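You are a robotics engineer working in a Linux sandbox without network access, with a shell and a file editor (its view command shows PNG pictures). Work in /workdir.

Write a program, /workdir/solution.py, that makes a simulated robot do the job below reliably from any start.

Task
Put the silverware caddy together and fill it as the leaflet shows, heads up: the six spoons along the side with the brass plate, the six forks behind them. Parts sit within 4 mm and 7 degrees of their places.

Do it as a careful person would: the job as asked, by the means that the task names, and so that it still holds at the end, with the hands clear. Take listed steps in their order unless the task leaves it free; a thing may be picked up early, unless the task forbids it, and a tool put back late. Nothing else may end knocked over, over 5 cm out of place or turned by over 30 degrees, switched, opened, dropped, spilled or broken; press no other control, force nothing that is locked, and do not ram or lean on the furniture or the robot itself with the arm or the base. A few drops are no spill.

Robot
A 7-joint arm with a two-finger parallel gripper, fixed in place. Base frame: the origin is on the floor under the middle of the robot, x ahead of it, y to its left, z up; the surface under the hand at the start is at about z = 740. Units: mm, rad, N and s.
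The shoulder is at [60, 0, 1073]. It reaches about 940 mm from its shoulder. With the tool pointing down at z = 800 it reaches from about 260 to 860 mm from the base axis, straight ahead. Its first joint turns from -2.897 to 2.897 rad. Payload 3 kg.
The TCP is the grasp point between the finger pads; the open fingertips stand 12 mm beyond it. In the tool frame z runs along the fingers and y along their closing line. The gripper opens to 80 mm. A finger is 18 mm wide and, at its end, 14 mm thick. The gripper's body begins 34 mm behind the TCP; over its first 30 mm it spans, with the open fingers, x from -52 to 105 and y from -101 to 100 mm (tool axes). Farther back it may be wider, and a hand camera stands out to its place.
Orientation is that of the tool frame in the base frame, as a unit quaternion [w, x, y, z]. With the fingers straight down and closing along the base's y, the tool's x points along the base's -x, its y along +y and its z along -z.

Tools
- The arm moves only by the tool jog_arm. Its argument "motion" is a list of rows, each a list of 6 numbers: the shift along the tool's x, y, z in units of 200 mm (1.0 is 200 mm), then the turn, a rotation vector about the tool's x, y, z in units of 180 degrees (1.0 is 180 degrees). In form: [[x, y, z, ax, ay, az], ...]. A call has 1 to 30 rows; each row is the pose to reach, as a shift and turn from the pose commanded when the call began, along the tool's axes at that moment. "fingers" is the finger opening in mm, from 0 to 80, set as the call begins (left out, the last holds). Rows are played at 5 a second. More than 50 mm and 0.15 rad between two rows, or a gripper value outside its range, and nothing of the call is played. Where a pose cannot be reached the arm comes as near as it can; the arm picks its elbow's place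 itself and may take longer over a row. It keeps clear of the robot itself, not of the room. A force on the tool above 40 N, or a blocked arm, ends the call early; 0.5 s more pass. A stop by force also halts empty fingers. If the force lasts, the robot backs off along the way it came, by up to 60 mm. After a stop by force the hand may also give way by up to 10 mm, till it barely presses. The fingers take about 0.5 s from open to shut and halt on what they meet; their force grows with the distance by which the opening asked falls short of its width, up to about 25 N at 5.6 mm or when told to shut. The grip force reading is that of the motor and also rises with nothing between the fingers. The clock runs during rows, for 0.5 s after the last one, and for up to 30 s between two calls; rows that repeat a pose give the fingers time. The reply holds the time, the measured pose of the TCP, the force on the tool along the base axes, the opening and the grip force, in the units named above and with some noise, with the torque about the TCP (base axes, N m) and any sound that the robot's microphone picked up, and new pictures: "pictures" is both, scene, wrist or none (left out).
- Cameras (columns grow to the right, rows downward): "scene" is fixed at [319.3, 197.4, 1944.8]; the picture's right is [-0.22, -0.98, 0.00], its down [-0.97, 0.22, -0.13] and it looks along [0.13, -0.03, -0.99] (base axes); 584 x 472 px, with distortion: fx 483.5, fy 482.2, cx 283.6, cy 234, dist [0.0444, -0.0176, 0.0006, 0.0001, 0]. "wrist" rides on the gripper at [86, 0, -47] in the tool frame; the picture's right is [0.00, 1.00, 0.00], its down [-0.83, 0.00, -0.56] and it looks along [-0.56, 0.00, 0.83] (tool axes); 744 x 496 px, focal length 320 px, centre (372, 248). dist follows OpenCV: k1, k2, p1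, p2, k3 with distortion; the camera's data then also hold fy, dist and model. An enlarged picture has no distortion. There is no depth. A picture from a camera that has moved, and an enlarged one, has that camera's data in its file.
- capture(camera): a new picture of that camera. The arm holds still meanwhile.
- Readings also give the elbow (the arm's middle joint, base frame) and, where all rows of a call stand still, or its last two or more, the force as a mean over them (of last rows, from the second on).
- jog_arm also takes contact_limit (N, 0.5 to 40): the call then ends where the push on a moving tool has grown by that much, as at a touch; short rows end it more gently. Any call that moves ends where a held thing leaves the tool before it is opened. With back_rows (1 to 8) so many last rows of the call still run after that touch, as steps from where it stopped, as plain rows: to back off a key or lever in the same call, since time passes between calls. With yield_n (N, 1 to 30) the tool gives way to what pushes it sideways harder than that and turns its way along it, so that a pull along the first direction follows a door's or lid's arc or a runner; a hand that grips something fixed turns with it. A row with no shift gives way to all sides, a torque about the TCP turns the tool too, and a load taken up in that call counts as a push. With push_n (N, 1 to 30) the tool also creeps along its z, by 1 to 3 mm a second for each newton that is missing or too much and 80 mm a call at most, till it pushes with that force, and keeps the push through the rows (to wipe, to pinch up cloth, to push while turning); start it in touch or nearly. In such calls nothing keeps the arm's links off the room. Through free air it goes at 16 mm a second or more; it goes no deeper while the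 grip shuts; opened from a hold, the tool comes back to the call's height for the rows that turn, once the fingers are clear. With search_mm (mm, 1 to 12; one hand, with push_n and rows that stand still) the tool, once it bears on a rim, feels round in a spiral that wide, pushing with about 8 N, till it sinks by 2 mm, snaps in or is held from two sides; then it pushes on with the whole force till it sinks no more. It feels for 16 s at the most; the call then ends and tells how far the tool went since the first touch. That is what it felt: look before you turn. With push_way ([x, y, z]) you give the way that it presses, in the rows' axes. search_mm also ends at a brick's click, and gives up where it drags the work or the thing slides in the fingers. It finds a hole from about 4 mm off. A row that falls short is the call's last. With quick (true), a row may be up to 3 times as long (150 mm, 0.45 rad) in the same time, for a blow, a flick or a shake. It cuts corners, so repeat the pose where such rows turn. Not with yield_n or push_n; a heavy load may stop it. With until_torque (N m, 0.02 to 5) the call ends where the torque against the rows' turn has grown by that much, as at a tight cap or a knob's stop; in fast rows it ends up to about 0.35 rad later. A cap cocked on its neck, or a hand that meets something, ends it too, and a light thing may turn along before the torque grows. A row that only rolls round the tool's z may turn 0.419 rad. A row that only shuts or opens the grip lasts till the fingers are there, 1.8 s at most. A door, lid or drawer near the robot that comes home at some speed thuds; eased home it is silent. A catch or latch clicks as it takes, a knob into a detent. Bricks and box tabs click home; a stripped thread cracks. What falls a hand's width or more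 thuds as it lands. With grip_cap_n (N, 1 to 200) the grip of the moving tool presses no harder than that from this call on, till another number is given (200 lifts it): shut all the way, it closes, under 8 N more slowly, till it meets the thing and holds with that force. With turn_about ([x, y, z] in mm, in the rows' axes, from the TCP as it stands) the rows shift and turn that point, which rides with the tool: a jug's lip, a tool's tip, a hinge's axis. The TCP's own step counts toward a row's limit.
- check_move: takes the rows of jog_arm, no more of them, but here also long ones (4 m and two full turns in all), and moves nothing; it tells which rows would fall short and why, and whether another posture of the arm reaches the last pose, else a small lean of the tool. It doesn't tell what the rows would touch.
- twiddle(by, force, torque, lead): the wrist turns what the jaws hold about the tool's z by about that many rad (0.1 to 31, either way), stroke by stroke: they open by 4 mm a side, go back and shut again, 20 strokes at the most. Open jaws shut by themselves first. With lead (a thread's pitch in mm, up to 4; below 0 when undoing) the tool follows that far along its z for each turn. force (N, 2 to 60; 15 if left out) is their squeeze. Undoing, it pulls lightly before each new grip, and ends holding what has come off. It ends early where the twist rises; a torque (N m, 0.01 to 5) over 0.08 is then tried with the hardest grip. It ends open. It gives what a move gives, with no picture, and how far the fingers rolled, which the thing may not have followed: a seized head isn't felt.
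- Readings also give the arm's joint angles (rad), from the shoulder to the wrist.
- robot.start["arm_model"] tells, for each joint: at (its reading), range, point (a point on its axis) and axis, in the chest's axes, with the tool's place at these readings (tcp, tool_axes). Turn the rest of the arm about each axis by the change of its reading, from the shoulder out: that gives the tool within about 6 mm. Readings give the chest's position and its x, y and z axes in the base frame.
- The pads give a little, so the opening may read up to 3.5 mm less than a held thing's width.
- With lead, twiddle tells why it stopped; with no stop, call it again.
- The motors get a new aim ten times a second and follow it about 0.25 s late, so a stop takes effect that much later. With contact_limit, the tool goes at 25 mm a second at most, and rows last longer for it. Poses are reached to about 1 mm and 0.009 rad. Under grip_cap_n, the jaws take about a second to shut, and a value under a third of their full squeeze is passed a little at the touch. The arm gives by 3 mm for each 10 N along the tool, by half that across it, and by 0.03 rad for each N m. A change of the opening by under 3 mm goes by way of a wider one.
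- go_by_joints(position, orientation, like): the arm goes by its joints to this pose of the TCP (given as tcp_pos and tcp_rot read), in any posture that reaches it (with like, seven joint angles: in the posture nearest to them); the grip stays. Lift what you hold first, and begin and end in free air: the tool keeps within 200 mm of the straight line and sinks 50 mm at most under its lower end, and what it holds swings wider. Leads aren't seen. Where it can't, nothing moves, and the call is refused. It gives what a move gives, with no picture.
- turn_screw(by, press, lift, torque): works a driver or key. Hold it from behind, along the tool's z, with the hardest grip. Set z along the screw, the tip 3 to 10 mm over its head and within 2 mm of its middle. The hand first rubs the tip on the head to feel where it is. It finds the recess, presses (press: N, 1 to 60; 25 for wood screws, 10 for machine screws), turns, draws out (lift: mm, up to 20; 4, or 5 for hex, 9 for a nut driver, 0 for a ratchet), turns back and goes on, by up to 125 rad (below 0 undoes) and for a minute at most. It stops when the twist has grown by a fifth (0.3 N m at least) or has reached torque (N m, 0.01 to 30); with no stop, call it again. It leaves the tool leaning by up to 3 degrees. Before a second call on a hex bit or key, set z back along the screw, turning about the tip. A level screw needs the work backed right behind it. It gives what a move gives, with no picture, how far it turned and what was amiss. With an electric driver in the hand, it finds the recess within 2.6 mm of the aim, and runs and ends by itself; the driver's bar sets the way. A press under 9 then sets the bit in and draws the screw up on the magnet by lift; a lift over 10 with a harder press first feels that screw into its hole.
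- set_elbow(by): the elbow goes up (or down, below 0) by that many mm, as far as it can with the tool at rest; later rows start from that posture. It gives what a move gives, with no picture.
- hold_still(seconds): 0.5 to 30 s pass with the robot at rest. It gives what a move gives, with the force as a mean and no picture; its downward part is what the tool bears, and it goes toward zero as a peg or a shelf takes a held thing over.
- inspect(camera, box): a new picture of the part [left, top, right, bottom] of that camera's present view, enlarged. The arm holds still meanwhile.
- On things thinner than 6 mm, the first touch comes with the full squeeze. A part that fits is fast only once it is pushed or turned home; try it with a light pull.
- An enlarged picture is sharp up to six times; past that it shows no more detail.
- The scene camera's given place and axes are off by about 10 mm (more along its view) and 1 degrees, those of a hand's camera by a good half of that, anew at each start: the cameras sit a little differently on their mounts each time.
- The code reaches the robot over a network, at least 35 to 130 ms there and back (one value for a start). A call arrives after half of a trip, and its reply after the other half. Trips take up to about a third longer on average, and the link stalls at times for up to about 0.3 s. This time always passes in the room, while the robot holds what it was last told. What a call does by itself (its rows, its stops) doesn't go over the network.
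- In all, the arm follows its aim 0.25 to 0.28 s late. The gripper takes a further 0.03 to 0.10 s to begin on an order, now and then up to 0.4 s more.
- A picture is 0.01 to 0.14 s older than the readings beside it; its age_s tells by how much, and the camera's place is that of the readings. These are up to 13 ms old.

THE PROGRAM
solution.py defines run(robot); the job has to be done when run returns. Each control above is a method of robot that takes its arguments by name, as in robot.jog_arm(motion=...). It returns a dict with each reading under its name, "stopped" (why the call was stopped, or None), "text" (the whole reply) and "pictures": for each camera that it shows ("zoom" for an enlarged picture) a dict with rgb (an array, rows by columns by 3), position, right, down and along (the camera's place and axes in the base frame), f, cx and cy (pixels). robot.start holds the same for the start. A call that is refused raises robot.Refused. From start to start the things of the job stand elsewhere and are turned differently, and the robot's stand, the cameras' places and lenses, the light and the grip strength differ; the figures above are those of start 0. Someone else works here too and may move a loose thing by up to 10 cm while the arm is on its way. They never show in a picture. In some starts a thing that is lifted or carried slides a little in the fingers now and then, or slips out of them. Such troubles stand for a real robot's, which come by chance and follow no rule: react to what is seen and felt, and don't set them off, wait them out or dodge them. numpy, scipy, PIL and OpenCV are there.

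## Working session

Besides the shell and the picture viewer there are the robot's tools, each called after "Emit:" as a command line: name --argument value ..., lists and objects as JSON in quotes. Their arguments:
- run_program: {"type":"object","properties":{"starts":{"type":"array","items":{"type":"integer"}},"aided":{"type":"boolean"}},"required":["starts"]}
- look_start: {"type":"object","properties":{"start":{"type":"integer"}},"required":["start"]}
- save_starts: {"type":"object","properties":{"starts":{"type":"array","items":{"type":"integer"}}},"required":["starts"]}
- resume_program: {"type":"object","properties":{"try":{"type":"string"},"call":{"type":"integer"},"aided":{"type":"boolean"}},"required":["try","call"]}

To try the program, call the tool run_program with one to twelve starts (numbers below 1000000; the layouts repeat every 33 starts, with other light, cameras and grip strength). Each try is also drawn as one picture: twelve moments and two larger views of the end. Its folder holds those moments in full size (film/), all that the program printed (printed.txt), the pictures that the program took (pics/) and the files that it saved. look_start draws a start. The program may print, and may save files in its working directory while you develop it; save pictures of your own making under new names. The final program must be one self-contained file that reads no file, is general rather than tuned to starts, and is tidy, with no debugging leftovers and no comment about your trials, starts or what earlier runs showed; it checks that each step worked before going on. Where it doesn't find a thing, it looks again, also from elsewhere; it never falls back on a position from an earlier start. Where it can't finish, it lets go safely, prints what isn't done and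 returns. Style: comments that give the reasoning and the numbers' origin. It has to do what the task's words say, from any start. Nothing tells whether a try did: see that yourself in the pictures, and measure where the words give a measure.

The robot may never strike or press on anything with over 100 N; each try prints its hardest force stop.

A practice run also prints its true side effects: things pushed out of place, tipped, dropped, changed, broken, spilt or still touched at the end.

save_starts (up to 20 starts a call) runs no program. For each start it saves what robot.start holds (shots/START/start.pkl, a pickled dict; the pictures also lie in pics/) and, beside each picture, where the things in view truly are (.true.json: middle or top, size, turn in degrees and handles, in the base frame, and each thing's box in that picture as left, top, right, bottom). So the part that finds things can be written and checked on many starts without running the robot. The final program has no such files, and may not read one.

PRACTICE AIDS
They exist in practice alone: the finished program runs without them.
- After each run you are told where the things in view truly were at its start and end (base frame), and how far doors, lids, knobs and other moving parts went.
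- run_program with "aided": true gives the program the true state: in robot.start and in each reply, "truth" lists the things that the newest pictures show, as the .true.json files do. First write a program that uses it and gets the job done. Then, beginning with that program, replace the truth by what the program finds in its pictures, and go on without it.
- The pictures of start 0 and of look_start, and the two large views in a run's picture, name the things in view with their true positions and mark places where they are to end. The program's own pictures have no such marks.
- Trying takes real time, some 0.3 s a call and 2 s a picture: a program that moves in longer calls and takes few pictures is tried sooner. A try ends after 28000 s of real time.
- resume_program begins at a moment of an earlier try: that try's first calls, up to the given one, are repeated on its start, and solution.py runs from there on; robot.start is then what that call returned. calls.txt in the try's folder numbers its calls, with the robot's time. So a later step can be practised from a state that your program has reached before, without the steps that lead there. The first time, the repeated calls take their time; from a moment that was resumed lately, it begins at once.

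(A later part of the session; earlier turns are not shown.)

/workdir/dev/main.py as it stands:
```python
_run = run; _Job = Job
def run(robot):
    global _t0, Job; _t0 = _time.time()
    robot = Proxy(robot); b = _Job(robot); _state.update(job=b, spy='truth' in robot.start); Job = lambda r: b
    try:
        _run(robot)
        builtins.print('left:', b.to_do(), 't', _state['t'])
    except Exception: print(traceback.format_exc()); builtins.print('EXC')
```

View /workdir/dev/out/end046_a.png

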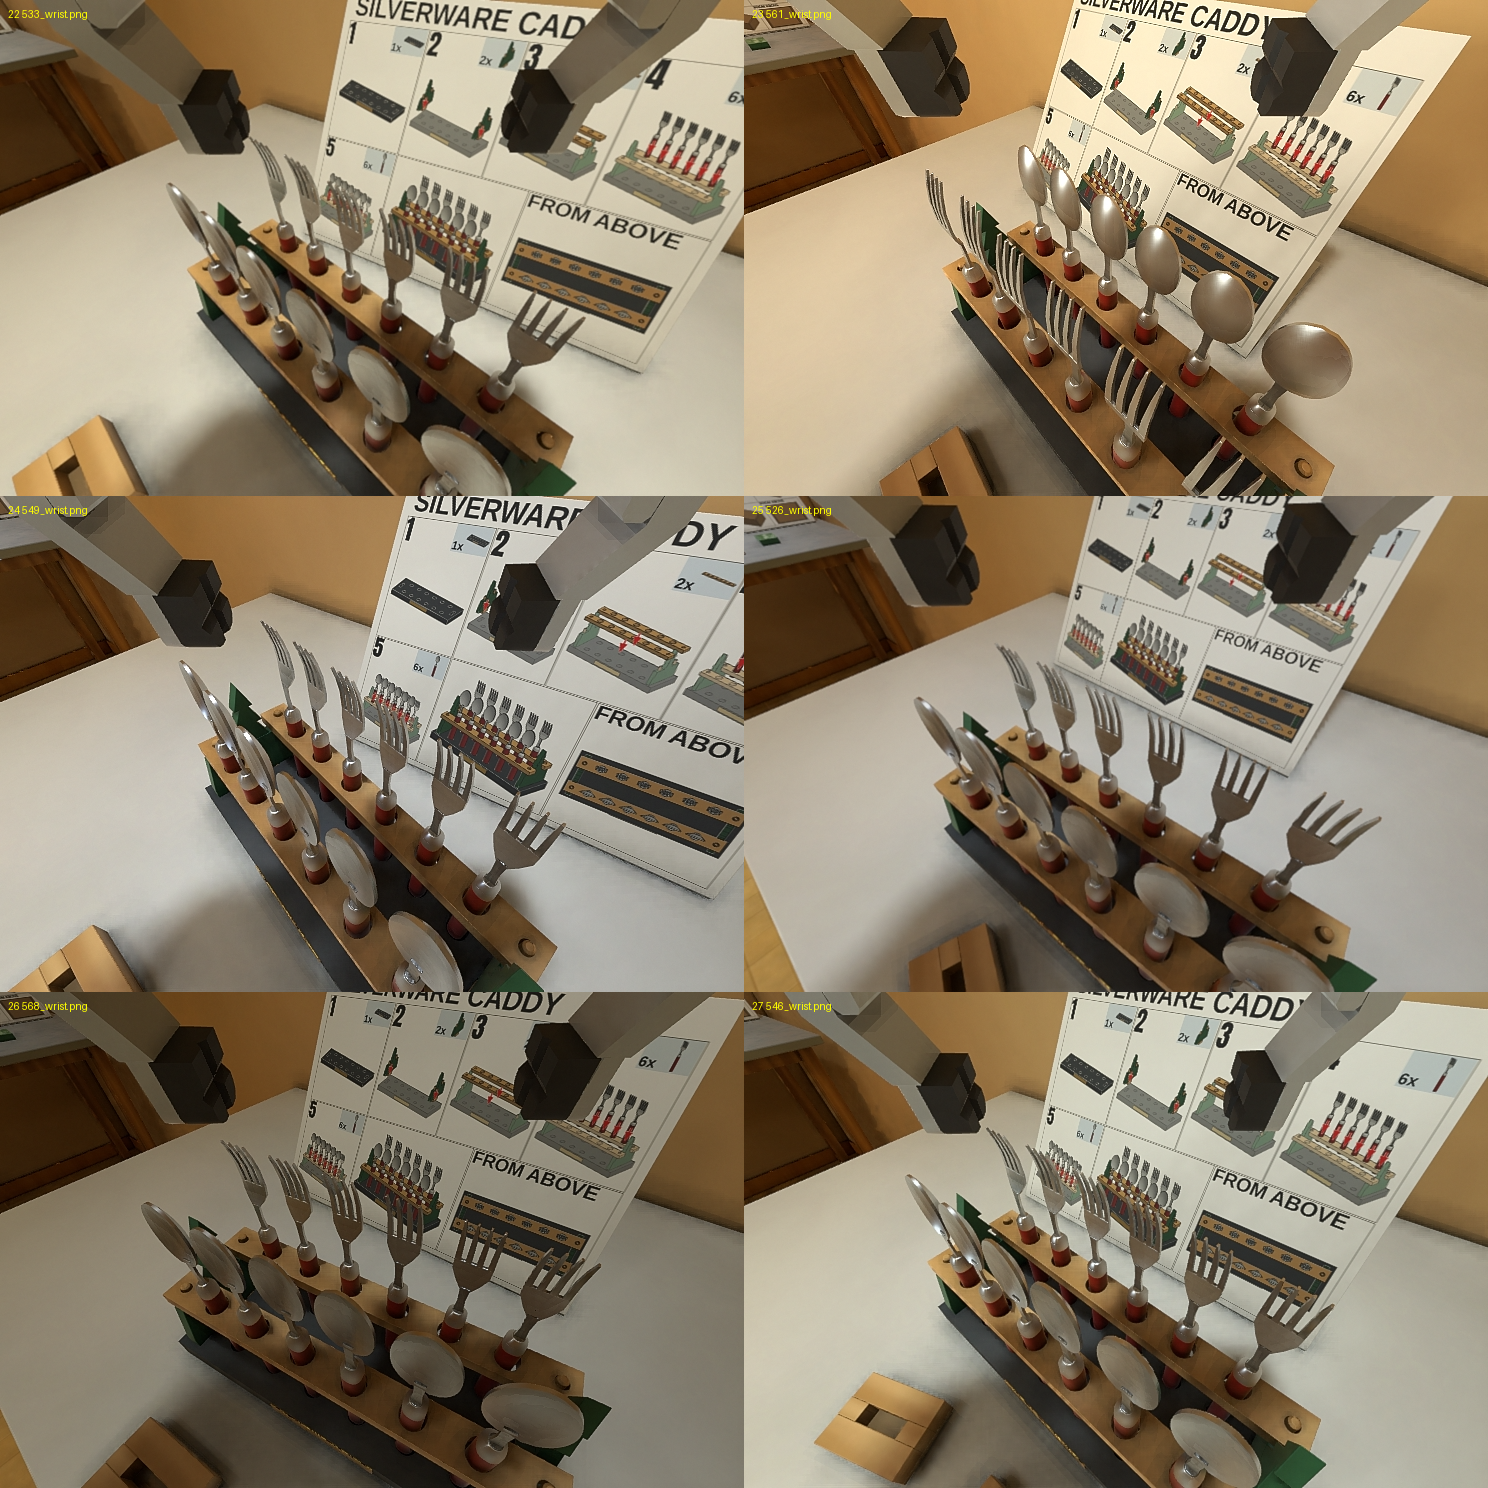

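View /workdir/dev/out/end046_b.png

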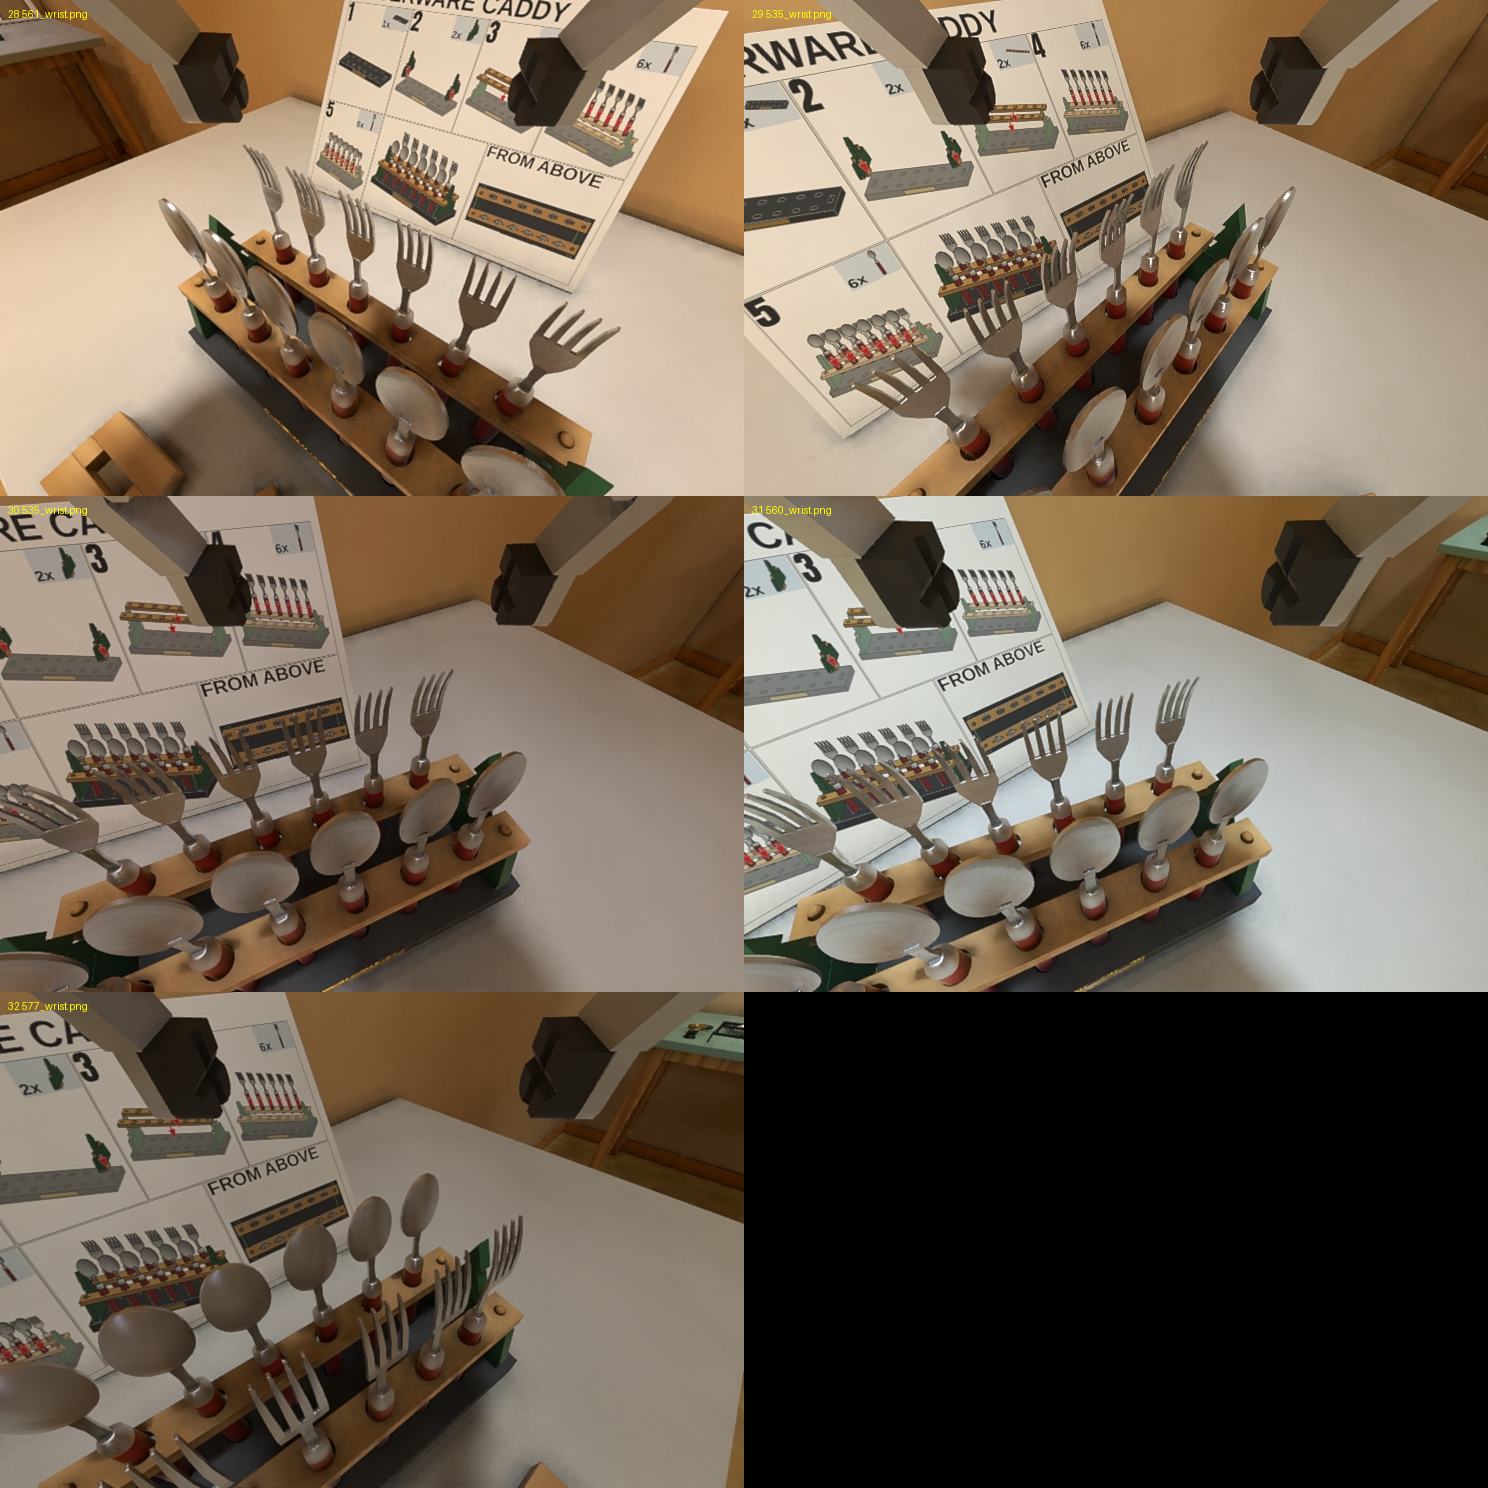

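```bash
cd /workdir && ls . src dev && wc -l src/* && cat dev/build.sh && sed -n 1,140p solution.py
```

```text
.:
dev
pics
runs
shots
solution.py
src
src_021
src_023
src_025
src_032
src_034
src_041
src_041pre
src_042
src_044
src_046
start0

dev:
build.sh
cls.pkl
cues.pkl
drop.py
e1.py
e10.py
e2.py
e3.py
e4.py
e5.py
e6.py
e7.py
e8.py
e9.py
final_measure.py
heldsets.pkl
lay.py
lint.py
list.py
m.png
m1.png
m2.py
m3.py
main.py
main2.py
meas.py
mont.py
mounts.pkl
moved.py
off.py
out
p1.py
rep.py
rep.sh
scenes.png
show.py
sim.py
solution_026.py
src_pinch
sub.py
t1.py
t10.py
t11.py
t12.py
t13.py
t14.py
t15.py
t16.py
t17.py
t18.py
t19.py
t2.py
t20.py
t21.py
t22.py
t23.py
t24.py
t25.py
t26.py
t27.py
t28.py
t29.py
t3.py
t30.py
t31.py
t32.py
t33.py
t34.py
t35.py
t36.py
t37.py
t38.py
t39.py
t4.py
t40.py
t41.py
t42.py
t43.py
t44.py
t5.py
t6.py
t7.py
t8.py
t9.py
wrap.py
x1.py
x2.py
x3.py
x4.py
x5.py
x6.py
x7.py
x8.py
x9.py
xlib.py

src:
a_kit.py
b_see.py
c_arm.py
d_job.py
e_hands.py
f_job.py
   326 src/a_kit.py
   494 src/b_see.py
   228 src/c_arm.py
   321 src/d_job.py
   178 src/e_hands.py
   465 src/f_job.py
  2012 total
#!/bin/bash
# dev/build.sh [experiment.py]  : dev build;  dev/build.sh final : the clean program
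cd /workdir
if [ "$1" = final ]; then cat src/*.py | grep -v '#DBG' > solution.py
else cat src/*.py dev/wrap.py ${1:-dev/main.py} > solution.py; fi
python3 -m py_compile solution.py && wc -l solution.py; rm -rf __pycache__
"""Build the silverware caddy and fill it, in the order of the leaflet.

The hand camera is first calibrated on the caddy's base, which is slid a little
nearer if part of it is out of reach. Then the two ends go into the slots, the
two rails onto the pegs, the forks into the row away from the brass plate and
the spoons into the row beside it.

Cutlery lies flat but has to go in upright, and between the rows there is no
room for a level hand. So each piece is taken by its handle, stood up in a
corner hole that a level hand can reach, taken again from above by its head,
and set in its place from there. That hole gets its own piece last: if it is
one of the forks', the sixth fork follows the spoons.

Every part is looked for afresh before it is gripped, measured in the hand
before it is fitted, and looked at in its place afterwards.

Lengths are in mm. Poses are 4 x 4 matrices in the robot's base frame.
"""

import itertools

import cv2
import numpy as np
from scipy.ndimage import map_coordinates
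from scipy.spatial import ConvexHull
from scipy.spatial.transform import Rotation

UP = np.array([0.0, 0.0, 1.0])


class Trouble(Exception):
    """A step did not go as planned; the message says what was seen or felt."""


# ---------------------------------------------------------------- poses

def shift(x=0.0, y=0.0, z=0.0):
    pose = np.eye(4)
    pose[:3, 3] = x, y, z
    return pose


def turn(x=0.0, y=0.0, z=0.0):
    """Rotation by a rotation vector in degrees."""
    pose = np.eye(4)
    pose[:3, :3] = Rotation.from_rotvec([x, y, z], degrees=True).as_matrix()
    return pose


def twist(six):
    """Pose from a shift in mm and a rotation vector in degrees."""
    return shift(*six[:3]) @ turn(*six[3:])


def inverse(pose):
    return np.linalg.inv(pose)


def carry(pose, points):
    """Points given in the frame of the pose, in the outer frame."""
    return np.asarray(points, float) @ pose[:3, :3].T + pose[:3, 3]


def rotation_vector(pose):
    return Rotation.from_matrix(pose[:3, :3]).as_rotvec(degrees=True)


def norm(vectors):
    return np.linalg.norm(vectors, axis=-1)


def wrap(angle, period=360.0):
    return (angle + period / 2) % period - period / 2


def heading(vector):
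    return np.degrees(np.arctan2(vector[1], vector[0]))


def direction(angle):
    return turn(z=angle)[:3, 0]


def angle_between(a, b):
    return np.degrees(np.arctan2(norm(np.cross(a, b)), np.dot(a, b)))


def placed_at(pose, point):
    """The same orientation at another point."""
    return shift(*(point - pose[:3, 3])) @ pose


# ---------------------------------------------------------------- the kit
# All sizes were measured on the parts in enlarged, rectified pictures.

# Weights on red, green and blue that make a surface stand out from its
# surroundings. They are used on differences across an edge, so that neither
# the brightness nor the colour cast of a camera matters.
RED = np.array([1.0, -1.0, 0.0])
CRIMSON = np.array([1.0, -1.5, 0.5])    # red paint, but not orange wood
GREEN = np.array([-1.0, 1.0, 0.0])
WOOD = np.array([1.0, 0.0, -1.0])
DARK = np.array([-1.0, -1.0, -1.0]) / 3
PINE = np.array([GREEN, DARK / 3])      # either will do: at a glancing angle the green paint is just dark


class Solid:
    """A convex lump of a part: its faces, and points along its edges."""

    def __init__(self, corners, colour=None, spacing=3.0):
        corners = np.array(corners, float)
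        hull = ConvexHull(corners)
        self.colour = colour
        self.corners = corners[hull.vertices]
        self.faces = np.unique(hull.equations.round(4), axis=0)
        rows = []
        for face, neighbours in enumerate(hull.neighbors):
            for k, other in enumerate(neighbours):
                first, second = hull.equations[[face, other], :3]
                if other < face or first @ second > 0.9999:
                    continue
                a, b = corners[np.delete(hull.simplices[face], k)]
                count = int(np.ceil(norm(b - a) / spacing))
                for part in (np.arange(count) + 0.5) / count:
                    rows.append([a + part * (b - a), (b - a) / norm(b - a), first, second])
        self.points, self.tangents, self.first, self.second = np.array(rows).transpose(1, 0, 2)

    def entry(self, eye, points, margin=0.0):
        """Where rays from the eye enter the solid: 1 at their point, inf for a miss."""
        room = margin - (self.faces[:, :3] @ eye + self.faces[:, 3])
        rate = (points - eye) @ self.faces[:, :3].T
        crossing = room / np.where(abs(rate) < 1e-9, 1e-9, rate)
        enter = np.where(rate < 0, crossing, 0.0).max(1)
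        leave = np.where(rate < 0, np.inf, crossing).min(1)
        return np.where(enter < leave, enter, np.inf)


class Shape:
    """A part: convex solids, and the rims of the holes in its top face."""
```

```bash
cd /workdir && grep -n "^def \|^class \|^    def " solution.py
```

```text
31:class Trouble(Exception):
37:def shift(x=0.0, y=0.0, z=0.0):
43:def turn(x=0.0, y=0.0, z=0.0):
50:def twist(six):
55:def inverse(pose):
59:def carry(pose, points):
64:def rotation_vector(pose):
68:def norm(vectors):
72:def wrap(angle, period=360.0):
76:def heading(vector):
80:def direction(angle):
84:def angle_between(a, b):
88:def placed_at(pose, point):
107:class Solid:
110:    def __init__(self, corners, colour=None, spacing=3.0):
128:    def entry(self, eye, points, margin=0.0):
138:class Shape:
141:    def __init__(self, solids, rims=()):
151:def block(xs, ys, zs, colour=None):
155:def lathe(profile, colour=None, x=0.0, sides=20):
161:def plate(outline, faces, colour=None):
166:def strip(profile):
171:def round_rim(x, y, z, radius):
176:def slot_rim(x):
217:def green_skin():
219:    def inside(point):
257:def seat_of(place):
265:class Thing:
268:    def __init__(self, kind, pose):
272:    def shape(self):
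276:    def middle(self):
280:    def points(self):
284:    def stands(self):
287:    def overlaps(self, other):
302:def hand_boxes(opening):
319:def gap(boxes, pose, points):
340:class View:
343:    def __init__(self, picture, tool, opening, mount, table):
355:    def camera(self):
358:    def project(self, points):
362:    def onto(self, pixels, height):
369:    def shows(self, points, others=(), border=3):
381:    def distance(self, thing, others=()):
387:    def colours(self, pixels):
392:    def tint(self, colour):
396:    def table_tint(self, colour):
403:def find_edges(view, pixels, normals, colour, reach):
435:def contour(view, solid, pose):
442:def edge_normals(view, points, tangents):
449:def measure_edges(view, thing, others, reach, close=False):
499:def fit(views, thing, freedom=FLAT, frame=None, others=(), reaches=(10, 6, 3, 2), mount_freedom=None, close=False):
535:def agreement(views, thing, others=(), close=False):
545:def find_bars(view, colour, height, length, width, least):
562:    def mean(values, weights, size):
566:    def step(bands, extent, way, across):
594:def best_fit(views, kind, poses, freedom=FLAT, others=(), reaches=(8, 5, 3, 2), enough=0.85):
608:def distinct(scored):
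617:def set_level(views, thing, heights, others):
627:def find_long_part(view, kind, others=(), rises=(0,), slopes=(0,)):
656:def find_rails(view, others, fallen):
667:def green_map(view, others):
682:def green_covered(view, marks, turns, places):
695:def guess_end(views, others, middle):
725:def find_ends(views, others, middle):
748:def lying_pose(point, angle):
753:def find_cutlery(view, others=()):
772:def steel_edges(view, piece, others):
786:def shows_handle(view, seat, others):
798:def identify(views, piece, others):
804:    def likelihood(option):
817:def tool_pose(point, yaw, lean=0.0):
825:def yaw_of(pose):
829:def is_level(pose):
834:def raised(pose, height):
838:def askew(pose, angle):
843:def between(start, goal, stride):
850:class Arm:
866:    def __init__(self, robot):
873:    def pose(self):
880:    def opening(self):
883:    def bearing(self, point):
886:    def radius(self, point):
889:    def around(self, bearing, radius, height):
892:    def swivel(self, pose):
897:    def offline(self, pose):
901:    def wrist(self, pose):
909:    def slack(self, pose):
913:    def swing(self, pose):
920:    def spans(self, pose, slack):
924:    def reaches(self, pose, slack=10.0):
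934:    def sweep(self, start, goal, stride=45.0):
944:    def arc(self, start, goal, stride):
962:    def play(self, poses, picture=False, **options):
977:    def follow(self, poses, **options):
992:    def raise_elbow(self):
998:    def twisted(self):
1002:    def untwist(self, goal):
1010:    def move(self, goal, stride=40.0, **options):
1013:    def touch(self, goal, force=3.0, stride=2.0):
1024:    def feel_for_hole(self):
1029:    def settle(self, goal, tolerance=0.5, point=(0, 0, 0)):
1037:    def fingers(self, opening):
1048:class Bench:
1051:    def __init__(self, robot):
1066:    def caddy(self):
1073:    def in_hand(self):
1076:    def things(self):
1079:    def obstacles(self, but=None):
1084:    def travel(self, goal, opening=None, **options):
1108:    def rest(self):
1124:    def within_reach(self, pose):
1133:    def last_view(self):
1137:    def look(self):
1141:    def look_at(self, point, height=240.0, yaw=None, slant=14.0, lean=-8.0):
1156:    def headroom(self, pose):
1161:    def take_in(self, view, *more):
1183:    def missing(self, kind):
1187:    def find_again(self, thing):
1210:    def search(self, kind):
1229:    def take_stock(self, holes):
1248:    def find_base(self):
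1260:    def calibrate(self):
1289:    def check_base(self):
1324:    def turn_to_brass(self, view):
1344:    def feel_table(self):
1363:def low_grip(x, yaw, lean=0.0):
1372:class Hands(Bench):
1375:    def __init__(self, robot):
1380:    def room(self, poses, opening, but=None, slack=10.0):
1387:    def grasp(self, thing, grip, opening, width, skew=0.0):
1416:    def still_there(self, thing):
1423:    def release(self, back=30.0, wider=8.0):
1429:    def set_down(self, pose):
1434:    def let_down(self, pose):
1441:    def measure_held(self):
1477:    def base_looks_moved(self):
1482:    def insert(self, seat, depth, short=lambda: -5.0, aside=(0, 0, 0)):
1505:    def press_home(self, goal, depth, short):
1546:def head_grips(kind):
1551:def handle_grip(along, yaw=180, lean=0.0):
1556:def topmost(place):
1564:def pulled(x, pull, spread):
1569:def ranked(options, merit, least=-np.inf):
1575:class Job(Hands):
1578:    def __init__(self, robot):
1586:    def plan_pull(self):
1611:    def hook(self, x, inward):
1620:    def draw_near(self):
1637:    def fetch(self, place, awkward=lambda thing: False):
1650:    def choose(self, thing, place, grips, opening, penalty):
1668:    def tree_grip(self, end):
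1682:    def set_upright(self, end):
1699:    def fit_end(self, place):
1717:    def fit_rail(self, place):
1729:    def confirm(self, place):
1740:    def staging(self, seat, grip):
1753:    def choose_hole(self):
1761:    def lifting_grip(self, piece, but=None):
1773:    def spots(self, piece):
1789:    def bring_near(self, piece):
1818:    def stand_up(self, place):
1839:    def examine_staged(self):
1851:    def move_over(self):
1874:    def lower_into(self, seat):
1880:    def to_do(self):
1891:    def step(self):
1909:    def empty_hand(self):
1926:    def recover(self):
1940:    def work(self):
1956:    def leave(self):
1974:def run(robot):
```

```bash
cd /workdir && cat src/f_job.py
```

```text
# ---------------------------------------------------------------- the job

SOCKET_TO_RAIL = SOCKET_DEPTH + SHOULDER_HEIGHT + RAIL_THICKNESS

# 90 mm up the tree, an end's tip stays 5 mm short of the gripper's body. The
# leaning grips are for an end that has fallen and stands askew.
END_GRIPS = [tool_pose([0, 0, 90], yaw, lean) for lean in (0, 12, -12, 24, -24) for yaw in (0, 180)]

# A head is taken by its flat faces this far from the handle's end, which keeps
# the gripper's body 5 mm over the tips of the others. There the faces lean
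# toward the hollow side by so many degrees, and are so far apart.
HEAD_HEIGHT = {"fork": 167.0, "spoon": 165.0}
HEAD_SLOPE = {"fork": 11.3, "spoon": 3.1}
HEAD_THICKNESS = {"fork": 3.2, "spoon": 7.5}


def head_grips(kind):
    """The tool's two poses on the head of a standing piece, in the piece's frame."""
    return [shift(0, 0.5, HEAD_HEIGHT[kind]) @ turn(x=HEAD_SLOPE[kind]) @ tool_pose([0, 0, 0], yaw) for yaw in (0, 180)]


def handle_grip(along, yaw=180, lean=0.0):
    """The tool's pose on the handle of a lying piece, in the piece's frame; at 180 the camera is over the head."""
    return inverse(LYING) @ low_grip(along, yaw, lean)


def topmost(place):
    """The highest pose that the tool takes over a place, in the base's frame."""
    kind = place[0]
    if kind in CUTLERY:
        return raised(seat_of(place) @ head_grips(kind)[0], SOCKET_TO_RAIL + 22)
    return raised(seat_of(place) @ (END_GRIPS[0] if kind == "end" else low_grip(0, 0)), 50)


def pulled(x, pull, spread):
    """How a slab moves that is pulled along y at this x, if it bears on the table that far from its middle."""
    return shift(y=pull * spread ** 2 / (spread ** 2 + x ** 2)) @ turn(z=np.degrees(pull * x / (spread ** 2 + x ** 2)))


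def ranked(options, merit, least=-np.inf):
    """The options with more than the least merit, the best first."""
    scored = sorted(((merit(option), option) for option in options), key=lambda pair: -pair[0])
    return [option for worth, option in scored if worth > least]


class Job(Hands):
    """The steps of the leaflet."""

    def __init__(self, robot):
        super().__init__(robot)
        self.origin = None      # the base's pose as it was first found
        self.hole = None        # the place where each piece of cutlery is first stood up
        self.tried = []         # the ways in which the hand has reached for a far piece since the last one went in
        # A picture that shows nothing of use may leave a calculation without data.
        self.mishaps = Trouble, robot.Refused, ValueError

    def plan_pull(self):
        """Where along the base to pull, and how far along its y, if some place on it is beyond the arm's reach."""
        arm, base = self.arm, self.base
        farthest = min(PLACES, key=lambda place: arm.slack(base.pose @ topmost(place)))
        lacking = 12 - arm.slack(base.pose @ topmost(farthest))
        print("lacking", lacking, farthest)  #DBG
        if lacking < 0:
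            return None
        inward = np.sign(carry(inverse(base.pose), arm.shoulder)[1])
        for side in (-1, 1):
            self.take_in(self.look_at(carry(base.pose, [side * 130, inward * 100, 0]), 340.0))
        ends = [self.find_again(thing) for thing in list(self.loose) if thing.kind == "end"]
        points = np.vstack([self.obstacles(base)] + [Thing("holder", end.pose).points for end in ends])

        def harmless(x, pull):
            # It bears somewhere between evenly and on its corners alone.
            poses = [base.pose @ pulled(x, pull, spread) for spread in (95, 175)]
            return all(gap(np.array([[BASE.low, BASE.high]]), pose, points) > 6
                       and norm((pose - self.origin)[:3, 3]) < 45
                       and abs(wrap(heading(pose[:3, 0]) - heading(self.origin[:3, 0]))) < 25 for pose in poses)

        pulls = np.arange(min(lacking + 4, 25), 3, -4)
        options = itertools.product(pulls, np.sign(farthest[1]) * np.array([90, 45, 0]))
        return next(((x, inward * pull) for pull, x in options
                     if harmless(x, inward * pull) and self.hook(x, inward) is not None), None)

    def hook(self, x, inward):
        """The tool's pose with the fingertips down behind the base, or None if the arm is too short for that.

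        Past 25 degrees of lean the camera would rest on the base.
        """
        point = carry(self.base.pose, [x, -inward * (BASE.high[1] + 24), 2])
        poses = [tool_pose(point, self.arm.bearing(point), lean) for lean in range(0, 26, 5)]
        return next((pose for pose in poses if self.room([pose, raised(pose, 30)], 3, slack=5.0) > 2), None)

    def draw_near(self):
        """Slide the base in until all of it is in reach, but by under 5 cm and 30 degrees; it takes some 15 N."""
        if self.origin is None:
            self.origin = self.base.pose
        while plan := self.plan_pull():
            x, pull = plan
            hook, way = self.hook(x, np.sign(pull)), np.sign(pull) * self.base.pose[:3, 1]
            self.travel(raised(hook, 30), opening=3)
            if self.arm.touch(hook, stride=3.0) or not self.arm.touch(shift(*22 * way) @ hook):
                raise Trouble("the base was not felt where it was seen")
            print("pull", x, pull, carry(inverse(self.base.pose), self.arm.pose[:3, 3]))  #DBG
            self.base = None
            # Under that force the arm gives and the leaning fingers ride up, which loses some 8 mm.
            self.arm.move(shift(*(abs(pull) + 8) * way) @ self.arm.aim, stride=2.0)
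            print("pulled", self.arm.reading["contact_force"], self.arm.pose[:3, 3] - self.arm.aim[:3, 3])  #DBG
            self.arm.move(shift(*-12 * way) @ self.arm.aim)
            self.arm.move(self.within_reach(raised(self.arm.aim, 150)))
            self.calibrate()

    def fetch(self, place, awkward=lambda thing: False):
        """Choose a loose part for the place, the handiest and nearest, and measure it afresh."""
        kind, point = place[0], carry(self.base.pose, seat_of(place)[:3, 3])
        if self.arm.twisted():
            self.rest()
        for _ in HOLES_X:
            things = self.search(kind)
            thing = self.find_again(min(things, key=lambda thing: (awkward(thing), norm(thing.middle - point))))
            # From afar a fork may have passed for a spoon.
            if thing.kind == kind:
                return thing
        raise Trouble(f"what looked like a {kind} is none")

    def choose(self, thing, place, grips, opening, penalty):
        """The grip, and the way round in its seat, that leave the hand the most room at both ends of the trip."""
        def poses_of(option):
            grip, seat = option
            return [thing.pose @ grip, self.base.pose @ seat @ grip]

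        def merit(option):
            poses = poses_of(option)
            room = self.room(poses + [raised(pose, 50) for pose in poses], opening, thing)
            # More than 5 mm of room is no better; then the hand should turn little.
            return min(room, 5) - penalty(option[0]) - sum(abs(self.arm.swivel(pose) - 20) for pose in poses) / 500

        options = itertools.product(grips, [seat_of(place) @ turn(z=way) for way in (0, 180)])
        best = max(options, key=merit)
        if merit(best) < -3:
            raise Trouble(f"there is no room for the hand at the {thing.kind}")
        print("choose", merit(best), best[0][:3, 3], *map(self.arm.swivel, poses_of(best)))  #DBG
        return best

    def tree_grip(self, end):
        """The grip and skew with which the hand takes a lying end most upright, or None if it has no room.

        92 mm up the tree the fingers are clear of the pegs. The skew is for
        the 18 degrees to which the last joint cannot turn.
        """
        def merit(option):
            pose = askew(end.pose @ option[0], option[1])
            return -pose[2, 2] - abs(option[1]) if self.room([pose, raised(pose, 40)], 42, end) > -1 else -np.inf

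        face_up = turn(z=180 * (end.pose[2, 1] > 0)) @ shift(y=6 - HANDLE_RADIUS)
        grips = [face_up @ handle_grip(92, lean=lean) for lean in (0, 10, 20, 30)]
        return next(iter(ranked(itertools.product(grips, (0, -10, 10)), merit)), None)

    def set_upright(self, end):
        """Stand a fallen end on the middle of the base with a level hand, to be taken from above like any other."""
        if self.tree_grip(end) is None:
            raise Trouble("there is no room for the hand at the fallen end")
        grip, skew = self.tree_grip(end)
        self.arm.raise_elbow()
        # The tree reads 24 mm wide there.
        self.grasp(end, grip, 42, 24, skew)
        self.arm.move(raised(self.arm.aim, 40), stride=10.0)
        spot = self.base.pose @ self.staging(shift(z=TENON), grip)[1]
        self.travel(raised(spot @ grip, 30), picture=True)
        self.measure_held()
        end = self.find_again(self.set_down(raised(spot, -2)))
        if not end.stands:
            raise Trouble("the end has fallen over again")
        return end

    def fit_end(self, place):
        end = self.fetch(place, lambda thing: not thing.stands and self.tree_grip(thing) is None)
        if not end.stands:
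            end = self.set_upright(end)
        grip, seat = self.choose(end, place, END_GRIPS, 40, lambda grip: angle_between(grip[:3, 2], -UP) / 6)
        self.grasp(end, grip, 40, 12)
        if abs(end.pose[2, 3] - self.table - HOLDER_HEIGHT) < 1:
            self.holders.append(Thing("holder", end.pose))
        self.arm.move(raised(self.arm.aim, TENON + 12), stride=6.0, picture=True)
        self.measure_held()
        # Held by its tip alone, it would swing at every touch.
        if carry(self.held.pose, [0, 0, 90])[2] > 10:
            self.let_down(end.pose)
            raise Trouble("the end slid down between the fingers")
        self.insert(seat, TENON)
        self.release(50)
        self.confirm(place)

    def fit_rail(self, place):
        rail = self.fetch(place)
        # Off the middle the hand keeps clear of the ends, but the rail's weight then twists at the grip.
        grips = [low_grip(x, yaw) for x in range(-99, 100, 11) for yaw in (0, 180)]
        grip, seat = self.choose(rail, place, grips, 42, lambda grip: abs(grip[0, 3]) / 50)
        self.grasp(rail, grip, 42, 30)
        self.vacated.append(rail)
        self.arm.move(raised(self.arm.aim, 30), stride=10.0)
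        self.insert(seat, PEG_TOP - SHOULDER_HEIGHT)
        self.release(50)
        self.confirm(place)

    def confirm(self, place):
        """See that a part is in its place."""
        thing = Thing(place[0], self.base.pose @ seat_of(place))
        view = self.look_at(thing.middle, 260.0, None, 28, 0)
        before = thing.pose  #DBG
        share, _ = fit([view], thing, (1, 1, 0, 0, 0, 0.3), others=self.caddy(), reaches=(3, 2))
        print("confirm", place, share, (thing.pose - before)[:3, 3])  #DBG
        if share < 0.5:
            raise Trouble(f"the {thing.kind} is not to be seen in its place")
        self.fitted.append(place)

    # ------------------------------------------------------------ cutlery

    def staging(self, seat, grip):
        """How well a level hand can stand a part on this seat, and the part's pose on the base for that.

        Turning the part on its seat chooses the side from which the hand comes.
        """
        def merit(seat):
            goal = self.base.pose @ seat @ grip
            room = self.room([raised(goal, height) for height in (10, 50, SOCKET_TO_RAIL + 15)], 24)
            return min(room, 8) + min(self.arm.offline(goal), 350) / 50

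        seat = max((seat @ turn(z=angle) for angle in range(0, 360, 8)), key=merit)
        return merit(seat), seat

    def choose_hole(self):
        """The corner hole that suits a level hand best; of equals, the nearest."""
        def merit(hole):
            radius = self.arm.radius(carry(self.base.pose, seat_of(hole)[:3, 3]))
            return self.staging(seat_of(hole), handle_grip(90))[0] - radius / 100

        return max((hole for hole in HOLES if abs(hole[1]) == max(HOLES_X)), key=merit)

    def lifting_grip(self, piece, but=None):
        """The grip with which a lying piece can be stood up, or None if it lies out of reach for that.

        The fingers have to stay above the rail, so they go on the top of the
        handle; and the camera has to end up on top, so it is over the head.
        """
        for along, lean in ((90, 10), (90, 0), (85, 0)):
            pose = piece.pose @ handle_grip(along, lean=lean)
            if self.room([pose, raised(pose, 40)], 24, but or piece) > 1:
                return handle_grip(along, lean=lean)
        return None

    def spots(self, piece):
        """Where on cleared table the piece could lie and be taken up properly; the least change first."""
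        spots = []
        for old in self.vacated:
            along = heading(old.pose[:3, 0 if old.kind == "rail" else 2])
            for way in (along, along + 180):
                end = np.append(old.middle[:2], self.table + HANDLE_RADIUS) - 95 * direction(way)
                spots.append(Thing(piece.kind, lying_pose(end, way)))
        outline, points = np.array([[piece.shape.low, piece.shape.high]]), self.obstacles(piece)
        spots = [spot for spot in spots
                 if gap(outline, spot.pose, points) > 10 and self.lifting_grip(spot, piece) is not None]
        # Last come those at which the last joint is near its end.
        return sorted(spots, key=lambda spot: (
            self.arm.swivel(spot.pose @ handle_grip(90)) > 205,
            norm(spot.middle - piece.middle) + angle_between(spot.pose[:3, 2], piece.pose[:3, 2])))

    def bring_near(self, piece):
        """Lay a piece down on a place that has been cleared, where the hand can take it up properly.

        The hand reaches farther when it leans outward and takes the handle
        near its end. If the piece lies across that way, the hand comes askew,
        and the fingers turn the piece as they shut. Toward the camera it can
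        lean by 20 degrees before that nears the table, away from it by 40.
        """
        def merit(option):
            along, yaw, lean, skew = option
            pose = askew(piece.pose @ handle_grip(along, yaw, lean), skew)
            room = self.room([pose, raised(pose, 40)], 24 + 0.65 * abs(skew), piece, slack=3.0)
            ease = 2 * min(room, 2.5) + min(self.arm.slack(pose), 12) / 4
            doubt = abs(lean) / 30 + abs(skew) / 25 + 2 * self.tried.count((yaw, lean))
            return -np.inf if room < 0 else ease + along / 60 - doubt

        spots = self.spots(piece)
        options = itertools.product((80, 50, 20, 10), (0, 180), (0, 10, 20, -15, -30, -40), (0, -20, 20, -40, 40))
        for (along, yaw, lean, skew), spot in itertools.product(ranked(options, merit), spots):
            goal = spot.pose @ handle_grip(along, yaw, lean)
            if self.room([goal, raised(goal, 40)], 24, piece) > 2:
                break
        else:
            raise Trouble(f"the {piece.kind} cannot be brought within reach")
        self.tried.append((yaw, lean))
        print("bring near", piece.middle, "to", spot.middle, along, yaw, lean, skew)  #DBG
        self.grasp(piece, handle_grip(along, yaw, lean), 24 + 0.65 * abs(skew), 2 * HANDLE_RADIUS, skew)
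        self.arm.move(raised(self.arm.aim, 25), stride=10.0)
        return self.find_again(self.set_down(spot.pose))

    def stand_up(self, place):
        """Take a lying piece by its handle and stand it in the hole that serves for this."""
        kind = place[0]
        piece = self.fetch(place, lambda thing: self.lifting_grip(thing) is None)
        grip = self.lifting_grip(piece)
        if grip is None:
            piece = self.bring_near(piece)
            grip = self.lifting_grip(piece)
        if grip is None:
            raise Trouble(f"there is no room for the hand at the {kind}")
        _, seat = self.staging(seat_of(self.hole), grip)
        print("stand", kind, piece.middle, grip[:3, 3], heading(seat[:3, 0]))  #DBG
        self.arm.raise_elbow()
        self.grasp(piece, grip, 24, 2 * HANDLE_RADIUS)
        self.vacated.append(piece)
        self.arm.move(raised(self.arm.aim, 25), stride=10.0)
        # The fingers stop 5 mm over the rail, with the handle's end well inside its socket.
        self.insert(seat, SOCKET_TO_RAIL, lambda: max(93 - carry(inverse(self.held.pose), [0, 0, 6])[2], 1),
                    -70 * (self.base.pose @ seat)[:3, 1])
        self.staged = kind, seat
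        self.release(40)

    def examine_staged(self):
        """See the kind and the turn of the piece that was stood up; one that has fallen may have lain face down."""
        piece = self.caddy()[-1]
        point = carry(piece.pose, [0, 0, 130])
        views = [self.look_at(point, 150.0, self.arm.bearing(point) + turned, 38, 12) for turned in (-40, 40)]
        if {shows_handle(view, piece.pose, self.caddy()) for view in views} - {None} == {False}:
            self.staged = None
            raise Trouble(f"the {piece.kind} does not stand in its hole")
        kind, angle = identify(views, piece, self.caddy()[:-1])
        self.staged = kind, self.staged[1] @ turn(z=angle)
        return self.caddy()[-1]

    def move_over(self):
        """Take the piece that was stood up by its head, and set it in its place facing the brass."""
        arm, piece = self.arm, self.examine_staged()
        place = next((place for place in self.to_do() if place[0] == piece.kind), None)
        if place is None:
            raise Trouble(f"there is no place left for a {piece.kind}")
        seat = seat_of(place)

        def merit(grip):
            swivels = [arm.swivel(pose @ grip) for pose in (piece.pose, self.base.pose @ seat)]
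            return -abs(swivels - np.mean(arm.SWIVEL)).max()

        grip = max(head_grips(piece.kind), key=merit)
        self.grasp(piece, grip, 34, HEAD_THICKNESS[piece.kind] + 2)
        print("pinch", merit(grip), arm.reading["contact_force"], arm.reading["torque"], np.degrees(arm.reading["joint angles"]).round())  #DBG
        self.staged = None
        arm.move(raised(arm.aim, SOCKET_TO_RAIL + 22), stride=8.0)
        self.lower_into(seat)
        self.fitted.append(place)
        self.release(45, 14)
        self.take_stock([place])
        if place not in self.fitted:
            raise Trouble(f"the {piece.kind} is not to be seen in its place")

    def lower_into(self, seat):
        """Lower a piece that hangs by its head, measuring it midway between two holes on the row's empty side."""
        self.insert(seat, SOCKET_TO_RAIL, lambda: 1.0, 22 * np.sign(self.hole[1]) * self.base.pose[:3, 0])

    # ------------------------------------------------------------ the whole

    def to_do(self):
        """The places that lack their part, in the order in which they get it.

        Each row is filled toward the hole where pieces are stood up, so that
        the hand finds that corner free; the hole itself has to come last.
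        """
        places = [place for place in PLACES if place not in self.fitted]
        if self.hole and all(place[0] in CUTLERY for place in places):
            places.sort(key=lambda place: (place == self.hole, place[0] != "fork", -abs(place[1] - self.hole[1])))
        return places

    def step(self):
        """Do the next thing that the state of the caddy calls for."""
        place = self.to_do()[0]
        if self.base is None:
            self.calibrate()
        elif place[0] == "end":
            if not self.fitted:
                self.draw_near()
            self.fit_end(place)
        elif place[0] == "rail":
            self.fit_rail(place)
        elif self.hole is None:
            self.hole = self.choose_hole()
        elif self.staged:
            self.move_over()
        else:
            self.stand_up(place)

    def empty_hand(self):
        """Put whatever is still held back where it was taken from, and draw the hand back."""
        arm = self.arm
        arm.play([arm.aim] * 2)
        if self.held and arm.opening < EMPTY:
            self.fallen += self.in_hand()
        if not self.held or arm.opening < EMPTY:
            self.release(40)
        elif self.held.kind in CUTLERY and self.taken.stands:
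            seat = inverse(self.base.pose) @ self.taken.pose
            self.lower_into(seat)
            self.staged = self.held.kind, seat
            self.release(45, 14)
        else:
            arm.move(self.within_reach(raised(arm.aim, 25)), stride=8.0)
            self.set_down(self.taken.pose)

    def recover(self):
        """After any trouble, get back to an empty hand and a true idea of the caddy."""
        known = len(self.fallen)
        self.empty_hand()
        self.rest()
        if self.base:
            self.check_base()
        # A piece that slips may fall into a hole; anything else comes down about under the hand.
        if self.hole and not self.staged:
            self.take_stock([hole for hole in HOLES if hole not in self.fitted])
        if not self.staged:
            for thing in self.fallen[known:]:
                self.find_again(Thing(thing.kind, raised(thing.pose, self.table + 30 - thing.middle[2])))

    def work(self):
        """Take step after step; a step that fails is tried afresh, till eight in a row have failed."""
        failures, troubled = 0, False
        while self.to_do() and failures < 8:
            done = len(self.fitted)
            try:
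                if troubled:
                    self.recover()
                troubled = False
                self.step()
            except self.mishaps as trouble:
                print(f"Trouble: {trouble}.")
                self.debug_trouble()  #DBG
                failures, troubled = failures + 1, True
            if len(self.fitted) > done:
                failures, self.tried = 0, []
                self.debug_fitted()  #DBG

    def leave(self):
        """Let go of anything still held, take a last look at the caddy and draw the hand back."""
        try:
            if self.to_do():
                self.empty_hand()
            if self.hole:
                self.take_stock(HOLES)
            self.rest()
        except self.mishaps as trouble:
            print(f"Trouble: {trouble}.")
            # A part that cannot be put back is lowered till it bears, so that it does not fall.
            if self.held:
                self.arm.play(between(self.arm.aim, raised(self.arm.aim, self.table - self.arm.aim[2, 3]), 4.0),
                              contact_limit=3.0)
            self.arm.play([self.arm.aim] * 3, fingers=float(min(self.arm.opening + 12, 80)))
            self.arm.play(between(self.arm.aim, self.within_reach(self.arm.aim @ shift(z=-80)), 15.0))


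def run(robot):
    job = Job(robot)
    job.work()
    job.leave()
    for kind, x, y in job.to_do():
        print(f"Not done: the {kind} at x = {x:.0f}, y = {y:.0f} on the base.")
    if not job.to_do():
        print("The caddy is built and filled.")
```

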